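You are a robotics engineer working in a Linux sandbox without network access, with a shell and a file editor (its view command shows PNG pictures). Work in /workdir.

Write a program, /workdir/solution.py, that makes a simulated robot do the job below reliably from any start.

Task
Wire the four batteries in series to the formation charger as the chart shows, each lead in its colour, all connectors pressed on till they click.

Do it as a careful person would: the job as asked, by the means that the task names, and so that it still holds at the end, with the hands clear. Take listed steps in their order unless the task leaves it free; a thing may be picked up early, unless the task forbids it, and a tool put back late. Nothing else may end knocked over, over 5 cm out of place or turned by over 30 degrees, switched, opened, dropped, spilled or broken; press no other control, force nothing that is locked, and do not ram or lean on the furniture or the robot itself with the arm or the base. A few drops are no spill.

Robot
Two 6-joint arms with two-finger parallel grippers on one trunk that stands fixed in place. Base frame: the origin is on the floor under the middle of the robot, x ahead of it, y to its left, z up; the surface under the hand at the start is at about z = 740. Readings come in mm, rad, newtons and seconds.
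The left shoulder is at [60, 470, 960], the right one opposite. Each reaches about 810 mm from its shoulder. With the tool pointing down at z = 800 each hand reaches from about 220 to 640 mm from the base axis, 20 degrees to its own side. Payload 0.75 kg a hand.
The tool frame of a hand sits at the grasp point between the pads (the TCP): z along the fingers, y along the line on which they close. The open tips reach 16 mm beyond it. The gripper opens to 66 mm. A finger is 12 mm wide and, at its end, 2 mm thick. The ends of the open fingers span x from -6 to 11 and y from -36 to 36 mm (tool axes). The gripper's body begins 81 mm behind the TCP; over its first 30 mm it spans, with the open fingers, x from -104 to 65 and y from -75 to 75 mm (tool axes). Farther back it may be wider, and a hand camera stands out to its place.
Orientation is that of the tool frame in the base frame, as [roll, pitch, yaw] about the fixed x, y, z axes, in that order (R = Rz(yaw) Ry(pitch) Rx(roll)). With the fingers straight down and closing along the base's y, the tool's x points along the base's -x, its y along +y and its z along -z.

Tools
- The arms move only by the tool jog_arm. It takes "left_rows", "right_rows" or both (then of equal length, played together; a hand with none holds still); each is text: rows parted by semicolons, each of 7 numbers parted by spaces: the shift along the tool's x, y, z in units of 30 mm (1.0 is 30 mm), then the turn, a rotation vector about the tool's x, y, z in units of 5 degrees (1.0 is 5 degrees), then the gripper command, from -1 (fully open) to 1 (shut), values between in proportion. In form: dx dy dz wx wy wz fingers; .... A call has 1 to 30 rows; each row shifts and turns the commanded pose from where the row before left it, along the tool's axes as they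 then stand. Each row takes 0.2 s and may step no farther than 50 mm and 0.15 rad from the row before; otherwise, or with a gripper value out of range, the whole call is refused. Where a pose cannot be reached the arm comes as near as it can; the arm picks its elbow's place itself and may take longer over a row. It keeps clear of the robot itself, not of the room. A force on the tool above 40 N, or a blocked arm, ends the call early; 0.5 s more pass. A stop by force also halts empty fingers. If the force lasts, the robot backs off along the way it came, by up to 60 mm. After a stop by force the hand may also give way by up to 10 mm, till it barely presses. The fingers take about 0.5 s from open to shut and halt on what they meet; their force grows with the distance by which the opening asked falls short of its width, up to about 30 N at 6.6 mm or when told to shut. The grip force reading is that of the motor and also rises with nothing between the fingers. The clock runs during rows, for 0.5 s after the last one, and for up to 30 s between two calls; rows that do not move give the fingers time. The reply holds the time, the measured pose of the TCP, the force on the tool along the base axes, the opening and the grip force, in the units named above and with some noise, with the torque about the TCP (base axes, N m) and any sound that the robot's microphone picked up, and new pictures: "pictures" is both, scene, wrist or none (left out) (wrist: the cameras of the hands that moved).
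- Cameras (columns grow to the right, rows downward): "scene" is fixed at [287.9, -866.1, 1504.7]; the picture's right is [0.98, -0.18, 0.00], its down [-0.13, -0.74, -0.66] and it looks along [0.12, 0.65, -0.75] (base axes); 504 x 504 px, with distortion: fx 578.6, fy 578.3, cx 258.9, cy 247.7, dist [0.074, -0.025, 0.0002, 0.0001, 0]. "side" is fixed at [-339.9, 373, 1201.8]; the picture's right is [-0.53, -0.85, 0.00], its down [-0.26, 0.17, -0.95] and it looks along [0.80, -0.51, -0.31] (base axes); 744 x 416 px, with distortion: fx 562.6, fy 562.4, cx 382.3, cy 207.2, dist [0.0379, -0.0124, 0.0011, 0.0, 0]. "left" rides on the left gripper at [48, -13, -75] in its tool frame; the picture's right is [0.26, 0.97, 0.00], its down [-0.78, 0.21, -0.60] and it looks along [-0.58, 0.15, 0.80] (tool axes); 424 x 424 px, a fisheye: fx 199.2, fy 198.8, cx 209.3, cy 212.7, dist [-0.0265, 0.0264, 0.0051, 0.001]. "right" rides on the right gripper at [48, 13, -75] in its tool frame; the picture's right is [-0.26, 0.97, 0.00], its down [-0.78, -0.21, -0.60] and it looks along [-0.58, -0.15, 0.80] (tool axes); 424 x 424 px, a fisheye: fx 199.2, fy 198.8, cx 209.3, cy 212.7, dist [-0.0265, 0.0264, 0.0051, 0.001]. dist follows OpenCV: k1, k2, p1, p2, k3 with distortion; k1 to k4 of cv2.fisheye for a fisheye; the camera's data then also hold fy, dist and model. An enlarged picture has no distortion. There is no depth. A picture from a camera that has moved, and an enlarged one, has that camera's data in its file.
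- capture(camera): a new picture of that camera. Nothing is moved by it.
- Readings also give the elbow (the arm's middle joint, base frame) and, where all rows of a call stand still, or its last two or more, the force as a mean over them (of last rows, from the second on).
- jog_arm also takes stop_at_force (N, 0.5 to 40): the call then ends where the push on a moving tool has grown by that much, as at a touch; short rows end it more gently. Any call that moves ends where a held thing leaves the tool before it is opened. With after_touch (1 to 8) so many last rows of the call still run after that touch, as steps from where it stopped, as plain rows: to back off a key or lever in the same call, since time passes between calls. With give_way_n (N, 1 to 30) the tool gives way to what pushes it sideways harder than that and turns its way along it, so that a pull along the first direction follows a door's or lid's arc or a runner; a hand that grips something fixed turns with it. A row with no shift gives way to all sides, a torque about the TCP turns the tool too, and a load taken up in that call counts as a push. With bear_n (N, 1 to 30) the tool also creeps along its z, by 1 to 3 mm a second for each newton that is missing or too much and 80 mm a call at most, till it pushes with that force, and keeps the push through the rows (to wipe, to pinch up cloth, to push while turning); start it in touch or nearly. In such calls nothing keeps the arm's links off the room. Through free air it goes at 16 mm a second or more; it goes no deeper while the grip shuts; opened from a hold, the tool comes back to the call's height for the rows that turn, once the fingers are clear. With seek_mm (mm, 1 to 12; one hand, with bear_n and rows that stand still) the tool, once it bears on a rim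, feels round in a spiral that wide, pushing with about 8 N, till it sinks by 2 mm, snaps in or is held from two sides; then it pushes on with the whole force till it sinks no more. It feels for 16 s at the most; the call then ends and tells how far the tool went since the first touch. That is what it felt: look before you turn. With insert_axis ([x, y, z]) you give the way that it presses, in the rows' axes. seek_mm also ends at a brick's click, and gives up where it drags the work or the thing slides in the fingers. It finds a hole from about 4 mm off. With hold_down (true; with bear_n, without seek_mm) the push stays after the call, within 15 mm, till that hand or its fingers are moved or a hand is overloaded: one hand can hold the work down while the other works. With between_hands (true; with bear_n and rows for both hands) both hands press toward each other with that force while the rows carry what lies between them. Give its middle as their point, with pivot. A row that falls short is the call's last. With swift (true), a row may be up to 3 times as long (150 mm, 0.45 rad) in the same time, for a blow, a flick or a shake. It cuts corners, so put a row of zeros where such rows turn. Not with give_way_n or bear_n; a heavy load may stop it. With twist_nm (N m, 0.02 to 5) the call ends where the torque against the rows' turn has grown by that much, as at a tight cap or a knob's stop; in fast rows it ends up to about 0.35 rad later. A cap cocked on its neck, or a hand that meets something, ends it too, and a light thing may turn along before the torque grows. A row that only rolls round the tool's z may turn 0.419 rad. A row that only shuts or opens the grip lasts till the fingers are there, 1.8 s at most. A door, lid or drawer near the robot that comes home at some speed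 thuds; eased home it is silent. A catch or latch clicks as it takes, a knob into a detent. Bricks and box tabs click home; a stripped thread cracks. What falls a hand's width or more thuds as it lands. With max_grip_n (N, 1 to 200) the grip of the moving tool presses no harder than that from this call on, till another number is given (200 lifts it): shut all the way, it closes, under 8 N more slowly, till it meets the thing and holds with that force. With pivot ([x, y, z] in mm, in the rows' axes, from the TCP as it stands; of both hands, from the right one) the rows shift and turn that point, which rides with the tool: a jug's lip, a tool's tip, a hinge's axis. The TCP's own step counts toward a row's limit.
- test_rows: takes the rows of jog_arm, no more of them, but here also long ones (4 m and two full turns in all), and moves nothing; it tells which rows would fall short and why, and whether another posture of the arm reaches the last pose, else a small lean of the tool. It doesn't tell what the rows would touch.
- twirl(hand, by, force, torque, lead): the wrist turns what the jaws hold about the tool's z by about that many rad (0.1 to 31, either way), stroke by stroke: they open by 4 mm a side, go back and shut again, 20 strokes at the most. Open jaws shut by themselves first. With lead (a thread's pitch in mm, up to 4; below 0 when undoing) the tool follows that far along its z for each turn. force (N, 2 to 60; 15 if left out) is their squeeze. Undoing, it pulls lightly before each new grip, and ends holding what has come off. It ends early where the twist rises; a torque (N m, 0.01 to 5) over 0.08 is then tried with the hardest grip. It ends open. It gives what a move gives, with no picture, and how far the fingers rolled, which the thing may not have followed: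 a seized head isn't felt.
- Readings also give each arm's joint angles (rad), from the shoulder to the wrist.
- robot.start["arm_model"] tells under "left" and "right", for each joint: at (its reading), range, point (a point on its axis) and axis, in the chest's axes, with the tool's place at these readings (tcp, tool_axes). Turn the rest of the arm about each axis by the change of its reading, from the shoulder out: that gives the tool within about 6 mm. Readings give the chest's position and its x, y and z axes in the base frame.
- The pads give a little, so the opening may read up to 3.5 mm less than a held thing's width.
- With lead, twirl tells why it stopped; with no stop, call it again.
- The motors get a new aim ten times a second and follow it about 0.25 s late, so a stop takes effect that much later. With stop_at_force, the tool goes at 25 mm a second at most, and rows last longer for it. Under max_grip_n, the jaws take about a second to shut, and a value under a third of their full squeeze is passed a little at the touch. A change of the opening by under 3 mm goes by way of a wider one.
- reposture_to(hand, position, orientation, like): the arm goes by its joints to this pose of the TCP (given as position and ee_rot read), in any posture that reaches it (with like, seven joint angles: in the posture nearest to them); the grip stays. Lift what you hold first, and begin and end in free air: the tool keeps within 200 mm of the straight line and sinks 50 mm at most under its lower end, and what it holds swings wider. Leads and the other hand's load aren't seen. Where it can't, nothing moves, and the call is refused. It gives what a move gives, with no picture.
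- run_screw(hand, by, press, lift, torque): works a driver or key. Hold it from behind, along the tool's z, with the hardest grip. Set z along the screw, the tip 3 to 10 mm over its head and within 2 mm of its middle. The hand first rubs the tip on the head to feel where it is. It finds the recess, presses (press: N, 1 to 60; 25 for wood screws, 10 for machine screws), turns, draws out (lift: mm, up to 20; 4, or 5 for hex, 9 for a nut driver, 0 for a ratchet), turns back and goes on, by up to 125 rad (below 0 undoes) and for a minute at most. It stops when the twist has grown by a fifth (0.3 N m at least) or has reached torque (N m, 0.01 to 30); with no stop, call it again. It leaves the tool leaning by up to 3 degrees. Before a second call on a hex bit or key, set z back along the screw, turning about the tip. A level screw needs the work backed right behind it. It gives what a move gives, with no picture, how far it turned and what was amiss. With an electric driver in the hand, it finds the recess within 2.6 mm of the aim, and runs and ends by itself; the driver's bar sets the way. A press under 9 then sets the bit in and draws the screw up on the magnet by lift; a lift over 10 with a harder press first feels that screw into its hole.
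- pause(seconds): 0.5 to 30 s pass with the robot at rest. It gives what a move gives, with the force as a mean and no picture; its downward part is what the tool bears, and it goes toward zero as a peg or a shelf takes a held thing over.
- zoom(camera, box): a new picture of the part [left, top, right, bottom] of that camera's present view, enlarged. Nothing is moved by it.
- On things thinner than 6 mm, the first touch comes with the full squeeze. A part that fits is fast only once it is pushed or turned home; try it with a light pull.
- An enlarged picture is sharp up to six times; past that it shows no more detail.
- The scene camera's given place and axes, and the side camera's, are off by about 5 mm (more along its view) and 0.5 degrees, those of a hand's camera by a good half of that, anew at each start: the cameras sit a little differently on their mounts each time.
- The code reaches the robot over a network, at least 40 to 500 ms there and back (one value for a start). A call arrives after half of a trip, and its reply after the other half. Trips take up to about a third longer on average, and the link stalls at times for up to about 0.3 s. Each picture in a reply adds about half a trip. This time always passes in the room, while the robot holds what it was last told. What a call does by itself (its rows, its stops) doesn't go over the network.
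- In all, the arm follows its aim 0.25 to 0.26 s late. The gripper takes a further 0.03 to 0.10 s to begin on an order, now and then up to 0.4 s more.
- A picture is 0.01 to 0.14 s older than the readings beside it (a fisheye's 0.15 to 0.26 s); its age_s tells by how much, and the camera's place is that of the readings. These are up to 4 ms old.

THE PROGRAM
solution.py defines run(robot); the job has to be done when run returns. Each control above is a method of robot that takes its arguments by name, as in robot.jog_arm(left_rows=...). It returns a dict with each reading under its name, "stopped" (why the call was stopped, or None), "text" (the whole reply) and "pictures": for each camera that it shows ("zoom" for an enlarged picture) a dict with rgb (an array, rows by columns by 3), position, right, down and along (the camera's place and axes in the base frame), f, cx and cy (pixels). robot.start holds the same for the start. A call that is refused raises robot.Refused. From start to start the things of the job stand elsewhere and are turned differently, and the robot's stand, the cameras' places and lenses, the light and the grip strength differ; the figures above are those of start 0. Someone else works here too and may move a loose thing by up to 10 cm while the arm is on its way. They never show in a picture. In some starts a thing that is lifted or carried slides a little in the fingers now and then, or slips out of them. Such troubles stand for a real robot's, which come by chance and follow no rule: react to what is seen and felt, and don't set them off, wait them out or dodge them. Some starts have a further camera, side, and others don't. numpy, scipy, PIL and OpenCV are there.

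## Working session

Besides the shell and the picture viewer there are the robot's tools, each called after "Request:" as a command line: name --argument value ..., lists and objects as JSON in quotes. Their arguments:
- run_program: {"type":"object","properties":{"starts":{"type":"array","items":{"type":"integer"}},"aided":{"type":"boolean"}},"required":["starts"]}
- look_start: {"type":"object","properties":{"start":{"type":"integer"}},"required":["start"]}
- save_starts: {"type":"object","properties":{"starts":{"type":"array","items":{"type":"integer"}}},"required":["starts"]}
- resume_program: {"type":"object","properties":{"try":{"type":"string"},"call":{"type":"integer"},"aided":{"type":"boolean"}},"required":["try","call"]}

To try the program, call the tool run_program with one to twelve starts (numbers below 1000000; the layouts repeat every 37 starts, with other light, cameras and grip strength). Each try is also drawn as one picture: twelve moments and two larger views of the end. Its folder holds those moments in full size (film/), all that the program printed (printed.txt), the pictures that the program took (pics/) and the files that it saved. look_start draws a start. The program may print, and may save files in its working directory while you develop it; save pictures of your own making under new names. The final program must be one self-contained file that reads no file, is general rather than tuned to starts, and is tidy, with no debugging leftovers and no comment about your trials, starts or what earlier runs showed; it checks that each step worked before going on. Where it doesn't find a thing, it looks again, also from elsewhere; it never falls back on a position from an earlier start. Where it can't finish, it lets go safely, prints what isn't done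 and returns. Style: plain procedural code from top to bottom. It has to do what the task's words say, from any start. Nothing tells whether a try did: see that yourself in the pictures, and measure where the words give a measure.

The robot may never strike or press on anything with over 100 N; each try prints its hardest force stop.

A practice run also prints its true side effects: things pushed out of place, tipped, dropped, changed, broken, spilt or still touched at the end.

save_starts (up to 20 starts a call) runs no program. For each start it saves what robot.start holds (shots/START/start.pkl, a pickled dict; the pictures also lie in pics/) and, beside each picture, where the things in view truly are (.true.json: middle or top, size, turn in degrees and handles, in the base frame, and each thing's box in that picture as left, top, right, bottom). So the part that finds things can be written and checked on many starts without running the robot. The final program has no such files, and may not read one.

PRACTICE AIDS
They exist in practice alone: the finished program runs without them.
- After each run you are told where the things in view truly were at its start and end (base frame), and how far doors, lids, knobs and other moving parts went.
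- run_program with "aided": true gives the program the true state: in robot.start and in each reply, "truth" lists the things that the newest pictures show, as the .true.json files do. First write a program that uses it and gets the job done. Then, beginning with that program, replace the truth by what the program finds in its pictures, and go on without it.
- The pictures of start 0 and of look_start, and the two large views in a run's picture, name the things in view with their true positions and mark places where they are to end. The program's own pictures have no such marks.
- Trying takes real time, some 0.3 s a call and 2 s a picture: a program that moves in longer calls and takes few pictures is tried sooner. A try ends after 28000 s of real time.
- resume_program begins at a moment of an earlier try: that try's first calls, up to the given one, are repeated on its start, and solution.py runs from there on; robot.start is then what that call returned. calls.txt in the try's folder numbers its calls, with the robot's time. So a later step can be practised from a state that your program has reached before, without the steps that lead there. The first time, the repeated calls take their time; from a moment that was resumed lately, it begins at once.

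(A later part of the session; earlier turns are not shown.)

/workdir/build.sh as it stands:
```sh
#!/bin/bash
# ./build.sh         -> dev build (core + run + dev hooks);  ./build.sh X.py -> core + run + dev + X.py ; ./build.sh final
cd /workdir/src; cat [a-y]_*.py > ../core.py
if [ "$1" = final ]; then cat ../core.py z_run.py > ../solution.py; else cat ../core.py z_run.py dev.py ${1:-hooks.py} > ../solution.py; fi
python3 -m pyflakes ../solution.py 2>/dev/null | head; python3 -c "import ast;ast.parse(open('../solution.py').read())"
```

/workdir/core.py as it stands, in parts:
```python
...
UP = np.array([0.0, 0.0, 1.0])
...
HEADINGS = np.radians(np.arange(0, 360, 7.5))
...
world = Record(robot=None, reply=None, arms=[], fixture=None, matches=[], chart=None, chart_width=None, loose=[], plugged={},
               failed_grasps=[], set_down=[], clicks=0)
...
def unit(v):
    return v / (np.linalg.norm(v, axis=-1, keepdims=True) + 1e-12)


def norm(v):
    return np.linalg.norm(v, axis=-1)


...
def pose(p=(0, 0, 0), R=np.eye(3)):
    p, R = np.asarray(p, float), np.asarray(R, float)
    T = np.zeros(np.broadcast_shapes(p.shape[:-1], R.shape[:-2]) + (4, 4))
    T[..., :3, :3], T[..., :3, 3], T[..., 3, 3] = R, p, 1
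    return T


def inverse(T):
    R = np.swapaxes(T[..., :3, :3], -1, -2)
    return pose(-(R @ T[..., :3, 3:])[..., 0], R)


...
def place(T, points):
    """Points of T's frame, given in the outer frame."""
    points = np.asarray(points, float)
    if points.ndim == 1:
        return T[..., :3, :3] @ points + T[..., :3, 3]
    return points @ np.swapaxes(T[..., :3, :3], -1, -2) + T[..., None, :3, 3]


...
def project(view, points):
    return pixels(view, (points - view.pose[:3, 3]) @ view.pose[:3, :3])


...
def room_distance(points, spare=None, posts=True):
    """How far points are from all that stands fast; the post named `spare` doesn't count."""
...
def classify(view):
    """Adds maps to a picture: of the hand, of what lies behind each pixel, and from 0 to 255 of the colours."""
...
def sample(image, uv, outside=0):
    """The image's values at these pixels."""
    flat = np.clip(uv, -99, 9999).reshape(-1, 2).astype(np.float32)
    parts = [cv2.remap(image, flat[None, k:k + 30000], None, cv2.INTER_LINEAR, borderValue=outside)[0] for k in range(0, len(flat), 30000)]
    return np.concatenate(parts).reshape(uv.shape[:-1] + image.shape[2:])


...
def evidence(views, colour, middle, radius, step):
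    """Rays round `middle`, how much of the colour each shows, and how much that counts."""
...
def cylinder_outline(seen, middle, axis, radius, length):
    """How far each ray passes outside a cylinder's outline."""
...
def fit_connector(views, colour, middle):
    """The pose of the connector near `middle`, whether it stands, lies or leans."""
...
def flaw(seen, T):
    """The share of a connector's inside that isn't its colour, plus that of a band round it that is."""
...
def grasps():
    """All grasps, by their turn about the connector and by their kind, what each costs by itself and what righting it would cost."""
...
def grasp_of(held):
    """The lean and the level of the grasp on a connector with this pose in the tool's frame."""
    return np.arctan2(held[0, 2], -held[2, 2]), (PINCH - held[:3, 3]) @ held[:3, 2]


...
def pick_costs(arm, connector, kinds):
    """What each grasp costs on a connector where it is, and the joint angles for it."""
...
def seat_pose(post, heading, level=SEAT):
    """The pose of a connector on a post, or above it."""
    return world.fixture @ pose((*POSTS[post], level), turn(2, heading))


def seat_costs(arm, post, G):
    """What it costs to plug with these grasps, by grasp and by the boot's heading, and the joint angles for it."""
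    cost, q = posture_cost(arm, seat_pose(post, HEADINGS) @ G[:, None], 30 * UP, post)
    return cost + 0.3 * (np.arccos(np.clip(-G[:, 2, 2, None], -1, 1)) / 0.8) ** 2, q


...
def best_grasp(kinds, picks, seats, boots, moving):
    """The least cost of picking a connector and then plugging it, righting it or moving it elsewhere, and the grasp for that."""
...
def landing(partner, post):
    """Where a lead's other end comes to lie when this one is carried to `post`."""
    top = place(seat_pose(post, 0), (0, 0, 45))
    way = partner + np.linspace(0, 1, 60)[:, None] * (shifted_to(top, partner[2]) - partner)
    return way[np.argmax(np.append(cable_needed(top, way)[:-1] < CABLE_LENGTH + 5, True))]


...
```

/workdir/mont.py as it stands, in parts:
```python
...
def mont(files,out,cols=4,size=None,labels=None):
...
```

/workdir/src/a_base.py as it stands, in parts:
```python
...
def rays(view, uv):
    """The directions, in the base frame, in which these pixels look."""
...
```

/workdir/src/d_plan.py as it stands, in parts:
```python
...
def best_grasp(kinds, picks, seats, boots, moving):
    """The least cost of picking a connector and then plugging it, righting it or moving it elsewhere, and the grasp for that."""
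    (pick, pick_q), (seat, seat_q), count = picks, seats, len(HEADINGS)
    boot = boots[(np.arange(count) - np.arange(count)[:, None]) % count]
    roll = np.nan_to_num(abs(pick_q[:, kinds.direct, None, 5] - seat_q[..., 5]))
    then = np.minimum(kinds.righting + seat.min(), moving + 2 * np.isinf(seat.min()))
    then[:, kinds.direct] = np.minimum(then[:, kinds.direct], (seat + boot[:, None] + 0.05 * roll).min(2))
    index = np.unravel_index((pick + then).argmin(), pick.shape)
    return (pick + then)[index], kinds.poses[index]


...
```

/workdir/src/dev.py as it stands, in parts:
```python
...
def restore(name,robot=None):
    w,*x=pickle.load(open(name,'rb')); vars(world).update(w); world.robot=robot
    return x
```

```bash
cd /workdir; for s in 0 1 2 3 5 6 8 11; do echo "=== $s"; grep -E "SEEK|pick|FAILED|Error|!!|resume|last_look gone" runs/021_start$s/log.txt | sed 's/^\[[^]]*\] //; s/SEEK //; s/it sank and bears again, or is held from two sides/SANK/' | cut -c1-250; done
```

```text
=== 0
pick lean 0 s 12.5 off 1.5 around -22 q [ 0.23  0.54  1.73  0.02  0.86 -2.32] 
black 0 C+ (0, 0) true (-0,1,866) tilt 2 est (-0.6,-0.2,863.7) => true (0,0,853) tilt 1 est (-0.5,-0.5,849.8) 6s [' [-4.0, -1.1, -7.0]'] 5.99   SANK
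black 0 C+ (3.5, 0) true (4,-1,867) tilt 1 est (3.6,-0.6,864.7) => true (1,0,852) tilt 2 est (-0.1,-0.4,849.8) 10s [' [0.7, -2.7, -7.2]'] 6.07   SANK
black 0 C+ (-3.5, 0) true (-3,1,867) tilt 1 est (-3.4,0.5,864.0) => true (0,0,854) tilt 2 est (-1.0,-0.7,850.9) 16s [' [-7.5, -1.0, -6.0]'] 7.08   SANK
black 0 C+ (0, 3.5) true (0,5,866) tilt 1 est (0.4,5.0,863.0) => true (0,0,852) tilt 2 est (-0.8,-0.6,849.2) 12s [' [-1.3, 3.8, -7.3]'] 6.33   SANK
black 0 C+ (5.5, 0) true (6,1,865) tilt 4 est (5.5,-0.5,862.6) => true (0,0,852) tilt 1 est (-0.7,-0.5,849.4) 10s [' [1.7, -2.8, -7.5]'] 6.41   SANK
black 0 C+ (-5.5, 0) true (-4,2,864) tilt 3 est (-4.5,1.0,861.5) => true (-1,-0,852) tilt 3 est (-1.0,-1.2,848.8) 18s [' [-6.1, 1.4, -7.4]'] 7.11   SANK
black 0 C+ (2, -2) true (1,-2,869) tilt 1 est (0.8,-2.7,866.7) => true (0,0,847) tilt 1 est (-0.8,-0.5,842.6) 10s [' [-1.3, -3.8, -13.9]'] 8.72 snap  SANK
pick lean -44 s 30.8 off 0.1 around 143 q [ 0.31  0.91  1.15  0.52  1.66 -2.45] 
red 1 charger+ (0, 0) true (1,1,864) tilt 1 est (0.7,-0.1,862.7) => true (-1,0,848) tilt 3 est (-1.4,0.1,846.1) 9s [' [1.8, -0.7, -6.5]'] 6.79 snap  SANK
=== 1
pick lean -44 s 29.9 off 0.6 around 15 q [ 0.87  0.5   1.99 -0.59  1.28  2.63] 
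black 1 B- (0, 0) true (0,0,862) tilt 1 est (0.2,-0.2,862.2) => true (0,0,847) tilt 3 est (-0.4,-0.1,847.0) 14s [' [0.4, 0.8, -10.2]'] 6.78 snap  SANK
resume lead [  3. -52.  49.  -7. -25.   2.] max [ 0.51  0.97  0.89 -0.14  1.66 -0.9 ] min [ 0.26  0.7   0.53 -0.18  1.62 -1.24] time: 302.9 
=== 2
pick lean 44 s 29.7 off 1.2 around 105 q [ 0.03  0.86  1.3  -0.3   1.72 -0.36] 
black 2 B- (0, 0) true (0,-1,864) tilt 1 est (0.7,-1.1,861.9) => true (1,-0,848) tilt 5 est (2.6,-0.8,844.8) 14s [' [0.4, 1.1, -7.7]'] 6.84 snap  SANK
last_look gone 
pick FAILED 
=== 3
pick lean -44 s 13.1 off 0.0 around 165 q [ 0.31  0.81  1.45  0.82  1.21 -2.17] 
black 3 B- (0, 0) true (0,0,864) tilt 1 est (-0.1,-0.0,862.1) => true (0,0,851) tilt 2 est (-0.6,-0.6,849.1) 10s [' [-0.5, -0.6, -6.8]'] 6.58   SANK
black 3 B- (3.5, 0) true (5,0,865) tilt 1 est (4.4,-0.2,862.8) => true (0,1,852) tilt 3 est (-0.4,0.8,850.6) 10s [' [-0.1, -5.4, -7.4]'] 5.84   SANK
black 3 B- (-3.5, 0) true (-4,-3,865) tilt 1 est (-4.7,-2.6,863.6) => true (1,1,852) tilt 4 est (0.4,0.4,850.4) 18s [' [-7.3, 0.2, -7.5]'] 7.08   SANK
black 3 B- (0, 3.5) true (0,3,865) tilt 3 est (-0.3,3.5,863.1) => true (1,1,847) tilt 3 est (0.0,0.0,845.5) 17s [' [0.2, -0.1, -5.8]'] 6.87 snap  SANK
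pick lean -0 s 13.7 off 0.3 around 23 q [ 0.22  0.64  1.54  0.04  0.95 -1.35] 
red 0 A+ (0, 0) true (-0,1,863) tilt 2 est (1.0,1.7,861.6) => true (2,1,852) tilt 6 est (2.7,0.9,850.8) 7s [' [-2.7, 2.3, -7.7]'] 5.86   SANK
red 0 A+ (3.5, 0) true (2,-0,866) tilt 7 est (3.2,-0.1,864.4) => true (1,0,853) tilt 2 est (1.6,0.5,851.1) 6s [' [0.2, 0.7, -6.4]'] 4.68   SANK
red 0 A+ (-3.5, 0) true (-5,-0,864) tilt 0 est (-3.5,0.2,861.8) => true (-3,0,852) tilt 11 est (-1.4,0.3,849.8) 12s [' [-4.3, 2.1, -8.2]'] 6.62   SANK
red 0 A+ (0, 3.5) true (-1,3,865) tilt 10 est (1.1,3.6,863.5) => true (-2,-1,852) tilt 7 est (-0.6,0.0,850.1) 18s [' [-0.2, 5.1, -8.0]'] 6.69   SANK
red 0 A+ (5.5, 0) true (3,-1,865) tilt 10 est (5.4,-0.4,862.1) => true (4,0,852) tilt 15 est (4.6,0.9,849.0) 10s [' [-2.5, 1.1, -8.9]'] 6.29   SANK
red 0 A+ (-5.5, 0) true (-8,1,866) tilt 13 est (-7.2,0.9,862.8) => true (-19,0,846) tilt 7 est (-16.5,1.2,841.6) 20s [' [2.9, 0.1, -4.1]'] 6.68  None
red 0 A+ (2, -2) true (1,-2,867) tilt 1 est (2.2,-2.0,863.6) => true (-4,-0,851) tilt 16 est (-2.2,0.5,845.9) 6s [' [0.6, -0.6, -9.5]'] 7.57   SANK
=== 5
pick lean -44 s 29.9 off 0.2 around -22 q [ 1.05  0.7   1.62 -0.44  1.53  2.69] 
black 1 B- (0, 0) true (-1,1,863) tilt 2 est (-0.2,0.8,862.1) => true (0,0,852) tilt 3 est (-0.3,-0.3,851.4) 3s [' [-0.8, 0.9, -5.7]'] 5.71   SANK
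black 1 B- (3.5, 0) true (4,1,864) tilt 1 est (4.1,-0.1,863.1) => true (5,-0,852) tilt 18 est (8.9,-0.4,850.8) 11s [' [-2.4, -5.9, -8.2]'] 7.78   SANK
black 1 B- (-3.5, 0) true (-8,2,863) tilt 16 est (-4.0,1.2,861.8) => true (-14,4,849) tilt 14 est (-10.4,4.2,847.3) 7s [' [3.3, 5.5, -13.1]'] 7.45   SANK
black 1 B- (0, 3.5) true (-3,4,863) tilt 15 est (0.2,3.4,862.2) => true (-8,4,859) tilt 3 est (-6.9,4.0,857.1) 18s [' [1.0, 7.2, -2.9]'] 8.87  None
black 1 B- (5.5, 0) true (5,-0,864) tilt 4 est (5.5,-0.5,862.4) => true (1,0,852) tilt 2 est (1.8,-0.5,849.6) 10s [' [-1.1, 2.6, -8.4]'] 7.99   SANK
black 1 B- (-5.5, 0) true (-7,1,865) tilt 0 est (-6.3,0.8,863.3) => true (0,0,852) tilt 1 est (1.4,-0.5,849.8) 9s [' [-1.9, -7.0, -7.5]'] 7.93   SANK
black 1 B- (2, -2) true (1,-2,864) tilt 1 est (2.1,-2.1,862.5) => true (0,0,847) tilt 0 est (1.0,-0.3,844.1) 5s [' [0.3, 0.6, -7.1]'] 7.54 snap  SANK
pick lean 44 s 29.8 off 0.3 around 38 q [0.2  0.97 1.06 0.88 1.13 1.35] 
red 2 charger+ (0, 0) true (1,-0,864) tilt 1 est (1.0,-0.2,863.4) => true (0,0,848) tilt 0 est (0.5,-0.0,847.1) 8s [' [0.0, 0.5, -6.0]'] 7.91 snap  SANK
=== 6
pick lean 44 s 30.7 off 0.8 around 158 q [0.17 0.92 1.15 0.88 1.07 1.33] 
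black 2 B- (0, 0) true (0,0,864) tilt 1 est (-0.3,1.0,862.0) => true (1,-0,848) tilt 7 est (2.9,0.2,845.4) 12s [' [-0.3, 1.4, -5.7]'] 8.08 snap  SANK
pick lean 44 s 13.0 off 0.2 around 149 q [0.03 0.37 2.45 1.08 0.9  0.4 ] 
red 3 charger+ (0, 0) true (-1,-0,864) tilt 1 est (0.1,-0.3,863.0) => true (-0,1,850) tilt 2 est (1.5,0.6,849.2) 10s [' [0.2, -0.4, -2.4]'] 8.91   SANK
red 3 charger+ (3.5, 0) true (1,-1,863) tilt 1 est (3.5,-0.7,862.0) => true (0,0,852) tilt 2 est (1.1,-0.0,850.3) 13s [' [0.0, 4.5, -8.4]'] 8.46   SANK
red 3 charger+ (-3.5, 0) true (-4,2,864) tilt 1 est (-2.9,1.1,862.3) => true (0,0,852) tilt 2 est (1.3,-0.4,850.6) 11s [' [-4.2, -1.8, -7.8]'] 8.52   SANK
red 3 charger+ (0, 3.5) true (-2,5,864) tilt 1 est (-0.5,4.0,863.2) => true (0,0,851) tilt 1 est (1.3,-0.2,850.2) 10s [' [-5.0, 0.5, -8.0]'] 8.57   SANK
red 3 charger+ (5.5, 0) true (5,1,865) tilt 1 est (6.7,1.3,863.8) => true (22,-5,846) tilt 15 est (22.4,-4.8,843.9) 15s [' [-12.6, -10.9, -14.5]'] 8.88   SANK
red 3 charger+ (-5.5, 0) true (-7,-1,866) tilt 13 est (-6.0,-0.6,864.2) => true (-17,8,847) tilt 2 est (-15.2,7.5,843.9) 14s [' [9.2, 5.6, -15.6]'] 8.4   SANK
red 3 charger+ (2, -2) true (1,-2,864) tilt 0 est (2.4,-1.7,861.6) => true (0,0,847) tilt 0 est (1.7,0.3,843.7) 12s [' [0.3, -0.1, -6.6]'] 9.42 snap  SANK
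=== 8
pick lean -1 s 13.1 off 0.8 around -157 q [ 0.76  0.22  2.29 -0.03  0.62  0.07] 
black 0 C+ (0, 0) true (-0,-1,864) tilt 1 est (0.6,-0.6,862.9) => true (0,0,852) tilt 2 est (0.9,-0.2,850.3) 5s [' [-2.3, -0.9, -7.7]'] 6.04   SANK
black 0 C+ (3.5, 0) true (3,1,867) tilt 1 est (4.1,1.0,865.1) => true (8,-0,853) tilt 29 est (7.6,0.5,850.6) 9s [' [-2.2, 1.3, -7.1]'] 5.88   SANK
black 0 C+ (-3.5, 0) true (-4,-0,867) tilt 29 est (-4.2,0.2,865.3) => true (11,1,856) tilt 24 est (11.7,1.0,853.3) 13s [' [-5.3, 13.8, -7.2]'] 6.45   SANK
black 0 C+ (0, 3.5) true (1,1,866) tilt 26 est (1.0,1.4,863.8) => true (0,0,852) tilt 2 est (0.8,0.6,847.3) 11s [' [-1.2, -2.8, -11.6]'] 6.71   SANK
black 0 C+ (5.5, 0) true (6,1,866) tilt 1 est (7.9,1.6,862.2) => true (17,-6,855) tilt 24 est (15.0,-6.0,849.4) 14s [' [3.9, 5.9, -5.6]'] 6.9   SANK
black 0 C+ (-5.5, 0) true (-3,0,868) tilt 25 est (-5.4,0.3,861.9) => true (-25,-4,843) tilt 4 est (-22.7,-3.7,835.2) 19s [' [4.9, -17.1, -21.8]'] 6.45   SANK
black 0 C+ (2, -2) true (-0,-3,871) tilt 3 est (2.1,-3.0,862.6) => true (-5,-2,860) tilt 0 est (-3.6,-2.6,850.9) 18s [' [-1.5, -7.8, -0.7]'] 8.91  None
pick lean -44 s 30.4 off 0.5 around -173 q [ 0.06  0.91  1.15  0.4   1.75 -2.66] 
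red 1 charger+ (0, 0) true (0,1,863) tilt 1 est (-0.2,0.7,862.2) => true (1,-0,852) tilt 2 est (1.5,-1.0,850.4) 7s [' [-3.9, 0.5, -8.6]'] 6.22   SANK
red 1 charger+ (3.5, 0) true (4,2,865) tilt 4 est (3.8,0.9,863.6) => true (2,0,852) tilt 7 est (3.6,-0.4,850.2) 7s [' [-4.8, 2.5, -7.7]'] 6.19   SANK
red 1 charger+ (-3.5, 0) true (-3,2,867) tilt 10 est (-1.2,0.8,865.2) => true (2,-1,852) tilt 6 est (2.5,-0.9,850.1) 8s [' [-5.0, -1.0, -8.5]'] 5.7   SANK
red 1 charger+ (0, 3.5) true (0,4,865) tilt 4 est (0.9,3.7,863.1) => true (3,0,852) tilt 10 est (5.2,-0.9,849.3) 11s [' [-7.0, -2.6, -8.1]'] 6.82   SANK
red 1 charger+ (5.5, 0) true (3,1,867) tilt 13 est (5.5,0.8,864.5) => true (5,-0,852) tilt 16 est (7.4,-0.6,848.0) 13s [' [-7.0, 2.9, -7.9]'] 6.36   SANK
red 1 charger+ (-5.5, 0) true (-6,1,867) tilt 16 est (-4.2,-0.6,863.2) => true (-7,2,859) tilt 5 est (-7.8,1.3,854.0) 18s [' [-2.3, 6.5, -3.7]'] 7.21  None
red 1 charger+ (2, -2) true (3,-2,867) tilt 5 est (1.6,-2.2,861.9) => true (5,1,851) tilt 21 est (10.3,-0.5,843.9) 12s [' [0.4, -3.4, -11.2]'] 8.67   SANK
=== 11
pick lean -44 s 13.3 off 1.0 around 30 q [-0.04  0.6   1.87  0.58  1.28 -2.66] 
black 3 B- (0, 0) true (-2,-0,863) tilt 1 est (-0.4,-0.9,863.2) => true (0,0,848) tilt 1 est (1.6,0.0,847.5) 18s [' [-0.4, -0.2, -6.5]'] 7.16 snap  SANK
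pick lean -0 s 11.4 off 0.3 around 173 q [ 0.68  0.46  1.89  0.    0.8  -2.14] 
red 0 charger+ (0, 0) true (0,0,865) tilt 1 est (-0.0,-0.1,863.3) => true (0,0,847) tilt 1 est (-0.4,0.1,845.9) 16s [' [0.2, 0.5, -6.3]'] 7.03 snap  SANK
```

```bash
cd /workdir; ls runs/020_start9/pics | tr '\n' ' ' | cut -c1-1500; echo; ls runs/021_start8/pics | grep png | tr '\n' ' ' | cut -c1-1500; cat mont.py
```

```text
000_left.json 000_left.png 000_right.json 000_right.png 000_scene.json 000_scene.png 000_side.json 000_side.png 007_right.json 007_right.png 010_right.json 010_right.png 012_right.json 012_right.png 015_right.json 015_right.png 017_right.json 017_right.png 021_right.json 021_right.png 024_right.json 024_right.png 026_right.json 026_right.png 029_right.json 029_right.png 031_right.json 031_right.png 034_right.json 034_right.png 038_left.json 038_left.png 042_left.json 042_left.png 044_left.json 044_left.png 048_left.json 048_left.png 051_left.json 051_left.png 053_left.json 053_left.png 056_left.json 056_left.png 058_left.json 058_left.png 060_left.json 060_left.png 063_left.json 063_left.png 065_left.json 065_left.png 068_left.json 068_left.png 070_left.json 070_left.png 073_left.json 073_left.png 075_left.json 075_left.png 078_left.json 078_left.png 080_left.json 080_left.png 084_right.json 084_right.png 087_right.json 087_right.png 089_right.json 089_right.png 092_right.json 092_right.png 094_right.json 094_right.png 096_right.json 096_right.png 099_right.json 099_right.png 101_right.json 101_right.png 103_right.json 103_right.png 105_right.json 105_right.png 108_zoom.json 108_zoom.png 110_zoom.json 110_zoom.png 112_zoom.json 112_zoom.png 117_zoom.json 117_zoom.png 131_zoom.json 131_zoom.png 139_zoom.json 139_zoom.png 141_zoom.json 141_zoom.png 152_zoom.json 152_zoom.png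 155_zoom.json 155_zoom.png 157_zoom.json 157_zoom.png 216_left.json 216_left.png 219_left.json 219_left.

000_left.png 000_right.png 000_scene.png 000_side.png 007_right.png 010_right.png 013_right.png 015_right.png 018_right.png 022_right.png 025_right.png 027_right.png 030_right.png 032_right.png 036_right.png 040_left.png 043_left.png 045_left.png 048_left.png 052_left.png 054_left.png 057_left.png 059_left.png 062_left.png 064_left.png 069_left.png 072_left.png 076_right.png 078_right.png 081_right.png 083_right.png 085_right.png 088_right.png 090_right.png 092_right.png 095_zoom.png 097_zoom.png 099_zoom.png 104_zoom.png 119_zoom.png 121_zoom.png 128_zoom.png 130_zoom.png 137_zoom.png 140_zoom.png 146_zoom.png 149_zoom.png 156_zoom.png 159_zoom.png 165_zoom.png 168_zoom.png 176_zoom.png 179_zoom.png 185_left.png 187_left.png 190_left.png 192_left.png 194_left.png 196_zoom.png 198_zoom.png 201_zoom.png 205_zoom.png 219_zoom.png 221_zoom.png 228_zoom.png 231_zoom.png 238_zoom.png 240_zoom.png 248_zoom.png 250_zoom.png 257_zoom.png 260_zoom.png 267_zoom.png 270_zoom.png 277_zoom.png 279_zoom.png 
import sys
from PIL import Image, ImageDraw
def mont(files,out,cols=4,size=None,labels=None):
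    ims=[Image.open(f).convert('RGB') if isinstance(f,str) else Image.fromarray(f) for f in files]
    if size: ims=[im.resize((size,int(size*im.height/im.width)),Image.LANCZOS) for im in ims]
    w=max(i.width for i in ims); h=max(i.height for i in ims)
    rows=(len(ims)+cols-1)//cols
    M=Image.new('RGB',(w*min(cols,len(ims)),h*rows))
    for k,im in enumerate(ims):
        d=ImageDraw.Draw(im)
        lab=labels[k] if labels else (files[k].split('/')[-1] if isinstance(files[k],str) else str(k))
        d.rectangle([0,0,6*len(lab)+4,12],fill=(0,0,0)); d.text((2,0),lab,fill=(255,255,0))
        M.paste(im,((k%cols)*w,(k//cols)*h))
    M.save(out)
if __name__=='__main__':
    mont(sys.argv[4:],sys.argv[1],int(sys.argv[2]),int(sys.argv[3]) or None)
```

```bash
cd /workdir; P=runs/021_start8/pics; Q=runs/020_start9/pics; python3 mont.py view/a.png 3 424 $P/013_right.png $P/032_right.png $P/119_zoom.png $P/121_zoom.png $Q/216_left.png $Q/219_left.png
```

```text
(no output)
```

View /workdir/view/a.png

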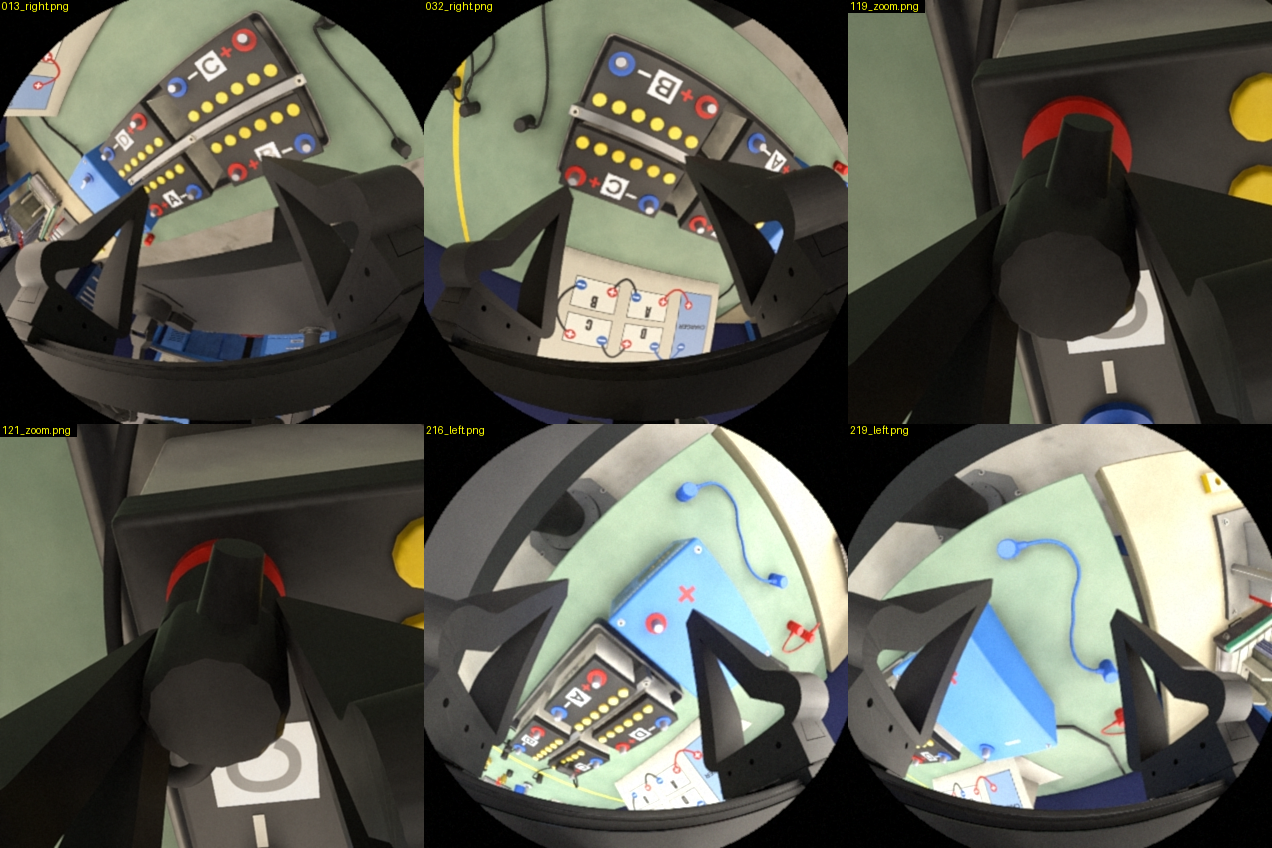

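```bash
cd /workdir; cat > p2.py <<'E'
import sys
exec(open('core.py').read()); exec(open('src/dev.py').read())
import glob
restore(sorted(glob.glob('runs/021_start0/*find*.pkl'))[0])
for a in world.arms: a.offset[:]=0
world.loose=[]; rng=np.random.default_rng(int(sys.argv[1]))
kinds=grasps(); kinds.direct=abs(kinds.lean)<1.6; kinds.righting[:]=np.inf
order=[('C-','D+',0),('B+','A-',1),('B-','C+',2),('charger-','D-',3),('charger+','A+',4)]
for first,second,li in order:
  out=[]
  for n in range(14):
    x0,y0=rng.choice([425,475,525]),rng.choice([-200,-150,-100,-50,0]); world.fixture=pose((x0,y0,0)); world.chart=world.fixture@pose((rng.uniform(180,275),40,0)); world.chart_width=235
    world.plugged={p:1 for f,s,l in order[:li] for p in(f,s)}; world.plugged[first]=1
    top=place(seat_pose(first,0),(0,0,20)); seats={a.name:seat_costs(a,second,kinds.poses[0,kinds.direct]) for a in world.arms}
    for m in range(2):
      while 1:
        src=place(world.fixture,(rng.uniform(-160,160),rng.uniform(-400,-220) if li<3 else rng.uniform(340,450),751))
        spot=landing(src,first)
        if room_distance(spot[None]+8*UP,posts=False)[0]>16: break
      d=unit((top-spot)*(1,1,0)); h=np.arctan2(d[1],d[0])+rng.choice([-1,1])*np.pi/2+rng.uniform(-.6,.6)
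      z=np.array([np.cos(h),np.sin(h),0]); e=rng.uniform(-.3,.8); side=np.cross(UP,z); side*=np.sign(side@d); x=np.cos(e)*side+np.sin(e)*UP
      c=Record(pose=pose(spot-16.5*z,np.column_stack([x,np.cross(z,x),z])),middle=spot,cable=None)
      best=[]
      for a in world.arms:
        if norm(spot-a.shoulder)>800: continue
        pk=pick_costs(a,c,kinds); cost,G=best_grasp(kinds,pk,seats[a.name],0*HEADINGS,99)
        best.append((cost,a.name[0],*grasp_of(inverse(G)),pk[0].min()))
      b=min(best); out.append(b)
  print(first,second,'direct',np.mean([b[0]<50 for b in out]).round(2),'<3',np.mean([b[0]<3 for b in out]).round(2),'anypick',np.mean([b[4]<50 for b in out]).round(2),' '.join(f"{b[0]:.1f}{b[1]}{np.degrees(b[2]):.0f}/{b[3]:.0f}" for b in sorted(out) if b[0]<50),flush=True)
E
time (python3 p2.py 0 > /tmp/o0 & python3 p2.py 1 > /tmp/o1; wait); cat /tmp/o0 /tmp/o1
```

```text
Traceback (most recent call last):
  File "/workdir/p2.py", line 26, in <module>
    pk=pick_costs(a,c,kinds); cost,G=best_grasp(kinds,pk,seats[a.name],0*HEADINGS,99)
                                     ~~~~~~~~~~^^^^^^^^^^^^^^^^^^^^^^^^^^^^^^^^^^^^^^
  File "<string>", line 1089, in best_grasp
ValueError: operands could not be broadcast together with shapes (105,48,1) (105,48) 
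Traceback (most recent call last):
  File "/workdir/p2.py", line 26, in <module>
    pk=pick_costs(a,c,kinds); cost,G=best_grasp(kinds,pk,seats[a.name],0*HEADINGS,99)
                                     ~~~~~~~~~~^^^^^^^^^^^^^^^^^^^^^^^^^^^^^^^^^^^^^^
  File "<string>", line 1089, in best_grasp
ValueError: operands could not be broadcast together with shapes (105,48,1) (105,48) 

real	0m1.151s
user	0m1.692s
sys	0m0.130s
```

```bash
cd /workdir; sed -i 's/pick_q\[:, kinds.direct, None, 5\]/pick_q[..., 5][:, kinds.direct, None]/' src/d_plan.py; ./build.sh; time (python3 p2.py 0 > /tmp/o0 & python3 p2.py 1 > /tmp/o1; wait); cat /tmp/o0 /tmp/o1
```

```text
C- D+ direct 0.46 <3 0.32 anypick 1.0 1.2r51/30 1.4r51/30 1.7r-57/30 1.7r44/30 2.0r-63/30 2.0r44/6 2.4r44/30 2.7r-63/30 2.7r63/8 3.4r63/8 3.5r51/30 3.8r63/30 3.9r63/30
B+ A- direct 0.96 <3 0.93 anypick 1.0 1.1r44/30 1.1r44/30 1.2r44/30 1.2r44/30 1.2r70/8 1.4r-70/8 1.4r44/30 1.4r-70/5 1.6r44/30 1.6r-80/6 1.6r44/30 1.7r70/8 1.7r-63/30 1.7r70/5 1.7r44/30 1.8r-70/30 1.8r-70/5 1.8r-51/30 1.9r63/30 2.0r-70/5 2.1r51/30 2.1r-80/30 2.3r-80/5 2.6r-80/5 2.8r-70/30 2.9r80/30 3.3r57/30
B- C+ direct 1.0 <3 1.0 anypick 1.0 1.1r-63/8 1.2r44/30 1.2r44/30 1.2r-51/30 1.2r44/30 1.3r70/5 1.3r-63/5 1.3r-51/30 1.3r63/5 1.4r-51/30 1.4r70/5 1.4r-51/30 1.4r70/5 1.5r70/5 1.5r44/30 1.5r-70/5 1.5r-63/30 1.5r-57/30 1.6r-70/5 1.6r70/5 1.6r70/5 1.7r-51/30 1.7r-70/30 1.8r-80/6 1.9r57/30 2.2r57/30 2.4r-90/8 2.5r-90/6
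charger- D- direct 0.71 <3 0.61 anypick 1.0 1.0l44/30 1.0l44/30 1.1l44/30 1.2l51/8 1.3l44/30 1.4l-51/30 1.6l-63/30 1.6l-51/30 1.7l-57/30 1.9l-63/30 2.0l-63/30 2.1l-57/30 2.1l44/8 2.4l-63/30 2.4l-63/30 2.5l-63/30 2.9l51/30 3.1l57/6 3.5l-70/30 5.6l63/5
charger+ A+ direct 0.96 <3 0.89 anypick 1.0 1.1l44/30 1.1l44/30 1.1l44/30 1.3l-63/5 1.3l70/8 1.4l70/8 1.4l44/30 1.4l-63/5 1.4l44/30 1.5l44/30 1.6l70/5 1.7l-70/30 1.7l70/5 1.7l-63/30 1.8l51/30 1.9l35/30 1.9l51/30 2.0l57/30 2.1l51/30 2.2l-80/30 2.2l-80/30 2.2l-70/5 2.2l-80/30 2.4l57/30 2.4l-80/30 3.1l-90/30 4.2l-90/6
C- D+ direct 0.54 <3 0.39 anypick 1.0 1.3r-51/30 1.4r51/30 1.4r-57/30 1.5r44/30 1.6r44/30 1.7r-63/30 1.8r-51/30 1.9r44/30 2.2r44/30 2.4r-57/30 2.5r44/8 3.1r-51/30 3.1r57/6 3.4r63/8 4.1r63/5
B+ A- direct 0.93 <3 0.93 anypick 1.0 1.1r44/30 1.2r44/30 1.2r57/6 1.2r-51/30 1.2r44/30 1.3r-70/8 1.3r44/30 1.3r70/8 1.3r44/30 1.4r44/30 1.4r-70/5 1.4r44/30 1.4r-70/5 1.6r70/5 1.7r-57/30 1.7r-70/8 1.8r51/30 1.8r-70/5 1.8r44/30 1.8r-80/8 2.0r51/30 2.3r-57/30 2.3r80/30 2.7r80/30 2.7r-80/30 3.0r-80/30
B- C+ direct 1.0 <3 1.0 anypick 1.0 1.2r44/30 1.2r44/30 1.2r44/30 1.2r44/30 1.2r44/30 1.3r63/5 1.3r44/30 1.3r70/8 1.4r-51/30 1.4r-51/30 1.4r70/5 1.4r70/5 1.4r70/5 1.4r70/5 1.5r-80/5 1.6r-57/30 1.6r-80/6 1.6r-80/8 1.6r-80/6 1.6r44/30 1.7r70/5 1.8r-80/5 1.8r-70/30 1.8r70/30 1.8r51/30 2.0r51/30 2.2r-80/30 2.2r-80/30
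charger- D- direct 0.46 <3 0.32 anypick 1.0 1.2l44/30 1.4l-57/30 1.7l-57/30 1.8l-63/30 1.8l-63/30 1.8l44/30 2.0l-57/30 2.1l-63/30 2.1l51/30 3.0l-70/30 3.3l-70/30 4.4l51/30 4.8l63/5
charger+ A+ direct 0.79 <3 0.79 anypick 1.0 1.2l44/30 1.2l44/30 1.2l44/30 1.2l44/30 1.2l44/30 1.2l44/30 1.3l44/30 1.3l44/30 1.4l70/5 1.5l44/30 1.5l44/30 1.5l-63/30 1.6l-63/30 1.6l-57/30 1.7l-70/5 1.9l-70/30 2.0l70/30 2.0l-70/8 2.0l70/5 2.9l-80/30 2.9l-80/6 3.0l-80/30
real	1m14.415s
user	2m18.078s
sys	0m5.247s
```

```bash
cd /workdir; ls runs/021_start2/*.pkl runs/020_start3/*.pkl; grep -E "examine|last_look" runs/021_start2/log.txt runs/020_start3/log.txt | cut -c1-200; cat > vis.py <<'E'
exec(open('/workdir/core.py').read()); exec(open('/workdir/src/dev.py').read())
from mont import mont
import glob
def draw(view,poses,cols=((0,255,0),(255,255,0),(255,0,255)),gain=1.0):
    im=np.clip(255*(view.rgb/255.)**(1/gain),0,255).astype(np.uint8).copy(); a=np.linspace(0,2*np.pi,25)
    for T,c in zip(poses,list(cols)*9):
        if T is None: continue
        for z,r in((0,11),(0,6),(33,11)):
            cv2.polylines(im,[project(view,place(T,np.column_stack([r*np.cos(a),r*np.sin(a),z+0*a]))).round().astype(np.int32)],False,c,1)
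        cv2.polylines(im,[project(view,place(T,[(11,0,20),(21,0,20)])).round().astype(np.int32)],False,c,2)
    return im
E
cat > p3.py <<'E'
exec(open('vis.py').read())
ims=[]
for f in (sorted(glob.glob('runs/021_start2/*last.pkl'))[-1],sorted(glob.glob('runs/020_start3/*last.pkl'))[0]):
    v,col,T,tr=restore(f); classify(v); m=place(T,(0,0,16.5))
    seen=evidence([v],col,m,26,.8); print(f,flaw(seen,T))
    ims+=[draw(v,[T]),np.dstack([v.maps[col],v.hand//2,v.bare//3])]
mont(ims,'view/a.png',4,320)
E
python3 p3.py
```

```text
runs/020_start3/0081_find_black.pkl
runs/020_start3/0088_exam.pkl
runs/020_start3/0092_last.pkl
runs/020_start3/0106_find_blue.pkl
runs/020_start3/0106_find_red.pkl
runs/020_start3/0112_exam.pkl
runs/020_start3/0116_last.pkl
runs/020_start3/0125_hand.pkl
runs/020_start3/0135_hand.pkl
runs/020_start3/0145_hand.pkl
runs/020_start3/fol.pkl
runs/021_start2/0070_find_black.pkl
runs/021_start2/0076_exam.pkl
runs/021_start2/0081_last.pkl
runs/021_start2/0110_find_blue.pkl
runs/021_start2/0110_find_red.pkl
runs/021_start2/0116_exam.pkl
runs/021_start2/0120_last.pkl
runs/021_start2/fol.pkl
runs/021_start2/log.txt:[178s #76] examine True (10.4,-371.3,753.7) tilt 0 top@16 boot@-79/0 flaw 0.44 | true [  10. -372.  756.] err [ 0.4  0.7 -2.3] tilt 0 yaw -77.0 
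runs/021_start2/log.txt:[190s #81] last_look [-0.   0.3 -0.4] 
runs/021_start2/log.txt:[266s #116] examine True (24.1,448.8,756.2) tilt 1 top@-80 boot@101/1 flaw 0.71 | true [ 24. 448. 756.] err [0.1 0.8 0.2] tilt 0 yaw 101.0 
runs/021_start2/log.txt:[274s #120] last_look gone 
runs/020_start3/log.txt:[230s #88] examine True (-14.6,-190.4,754.7) tilt 2 top@-0 boot@-46/-1 flaw 0.30 | true [ -14. -190.  756.] err [-0.6 -0.4 -1.3] tilt 0 yaw -48.0 
runs/020_start3/log.txt:[240s #92] last_look gone 
runs/020_start3/log.txt:[279s #112] examine True (54.2,361.3,754.7) tilt 1 top@37 boot@-112/1 flaw 0.05 | true [ 54. 361. 756.] err [ 0.2  0.3 -1.3] tilt 0 yaw -113.0 
runs/020_start3/log.txt:[285s #116] last_look [-0.6 -0.4  0.5] 
runs/021_start2/0120_last.pkl 1.7633552351940784
runs/020_start3/0092_last.pkl 2.417656865511499
```

View /workdir/view/a.png

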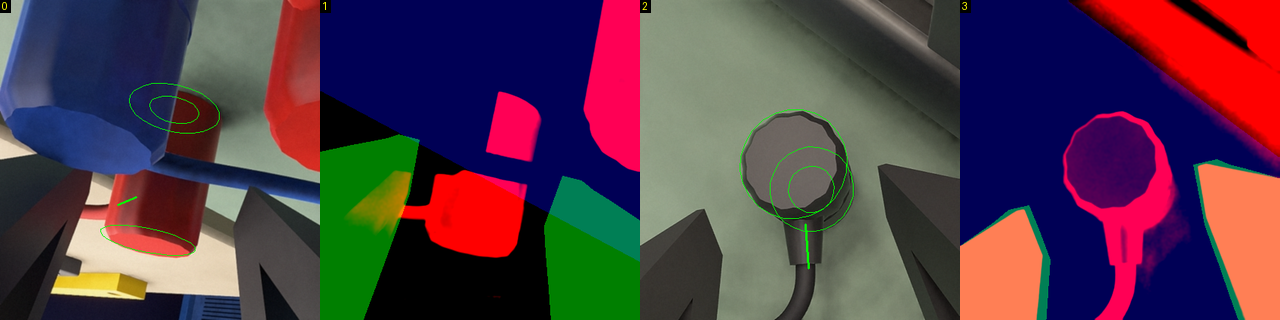

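```bash
cd /workdir; cat > p4.py <<'E'
exec(open('vis.py').read())
import matplotlib; matplotlib.use('Agg'); import matplotlib.pyplot as plt
A=[];B=[]
for f in sorted(glob.glob('runs/02[01]_*/*last.pkl')+glob.glob('runs/02[01]_*/*exam.pkl')):
    v,col,T,tr=restore(f)
    if col!='black': continue
    if 'exam' in f:
        for w in v: classify(w)
        T=fit_connector(v,col,T).pose
    else: v=[classify(v)]
    for w in v:
        uv=np.indices(w.rgb.shape[:2])[::-1].transpose(1,2,0)[::5,::5].reshape(-1,2).astype(float)
        seen=Record(origin=w.pose[:3,3],way=rays(w,uv)); o=cylinder_outline(seen,place(T,(0,0,16.5)),T[:3,2],11,33)
        t=sample(cv2.GaussianBlur(w.rgb.astype(np.float32),(0,0),1.2),uv)/w.arm.table_colour
        ok=sample(w.hand,uv)==0; X=np.column_stack([t[:,1],(t[:,1]-(t[:,0]+t[:,2])/2)/(t[:,1]+.02),(t[:,0]-t[:,2])/(t[:,1]+.02)])
        r=np.random.rand(len(uv))
        A.append(X[ok&(o<-1.5)&(r<.3)]); B.append(X[ok&(o>1.5)&(o<8)&(sample(w.bare,uv)>200)&(r<.3)])
A=np.vstack(A);B=np.vstack(B)
fig,ax=plt.subplots(1,2,figsize=(13,5))
for k in(0,1):
    ax[k].plot(B[:,0],B[:,k+1],'g.',ms=1); ax[k].plot(A[:,0],A[:,k+1],'k.',ms=1); ax[k].set_ylim(-.4,.25); ax[k].grid()
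plt.tight_layout(); plt.savefig('view/a.png',dpi=80)
E
python3 p4.py
```

```text
Traceback (most recent call last):
  File "/workdir/p4.py", line 2, in <module>
    import matplotlib; matplotlib.use('Agg'); import matplotlib.pyplot as plt
    ^^^^^^^^^^^^^^^^^
ModuleNotFoundError: No module named 'matplotlib'
```

View /workdir/view/a.png

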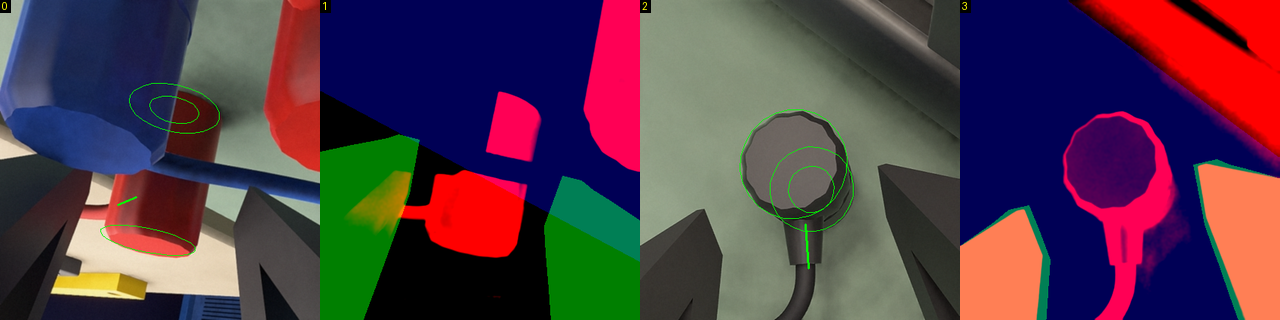

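```bash
cd /workdir; python3 - <<'E'
s=open('p4.py').read()
s=s.replace("import matplotlib; matplotlib.use('Agg'); import matplotlib.pyplot as plt\n","")
s=s[:s.index('fig,ax')]+'''pickle.dump((A,B),open('/tmp/ab.pkl','wb'))
ims=[]
for k in(1,2):
    im=np.full((420,560,3),255,np.uint8)
    for x in np.arange(0,1.41,.2): cv2.line(im,(int(x*400),0),(int(x*400),420),(210,210,210)); cv2.putText(im,f'{x:.1f}',(int(x*400),410),0,.4,(0,0,200))
    for y in np.arange(-.4,.21,.1): cv2.line(im,(0,int((.25-y)*600)),(560,int((.25-y)*600)),(210,210,210)); cv2.putText(im,f'{y:.1f}',(525,int((.25-y)*600)),0,.4,(0,0,200))
    for X,c in((B,(0,170,0)),(A,(0,0,0))):
        u,v=(X[:,0]*400).astype(int).clip(0,559),((.25-X[:,k])*600).astype(int).clip(0,419); im[v,u]=c
    ims.append(im)
mont(ims,'view/a.png',2)
'''
open('p4.py','w').write(s)
E
python3 p4.py
```

```text
Traceback (most recent call last):
  File "/workdir/p4.py", line 12, in <module>
    seen=Record(origin=w.pose[:3,3],way=rays(w,uv)); o=cylinder_outline(seen,place(T,(0,0,16.5)),T[:3,2],11,33)
                                                       ~~~~~~~~~~~~~~~~^^^^^^^^^^^^^^^^^^^^^^^^^^^^^^^^^^^^^^^^
  File "<string>", line 752, in cylinder_outline
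ValueError: einstein sum subscripts string contains too many subscripts for operand 0
```

View /workdir/view/a.png

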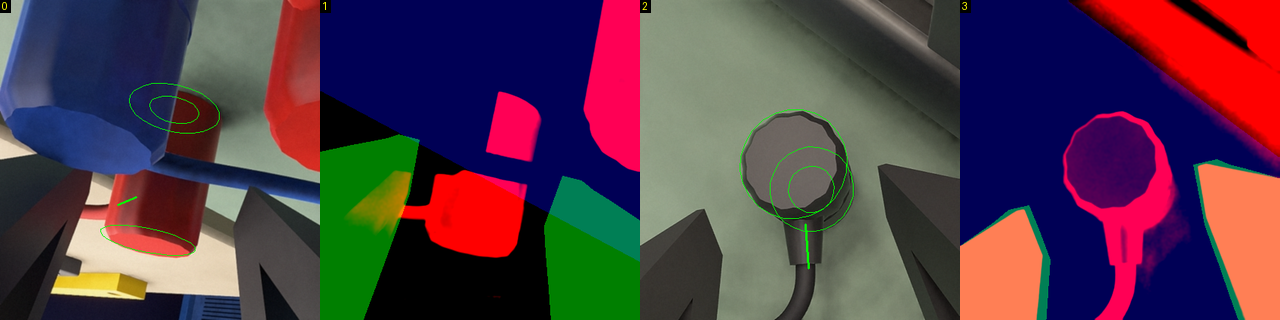

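```bash
cd /workdir; sed -i 's/origin=w.pose\[:3,3\],way/origin=np.tile(w.pose[:3,3],(len(uv),1)),way/' p4.py; python3 p4.py && echo ok
```

```text
ok
```

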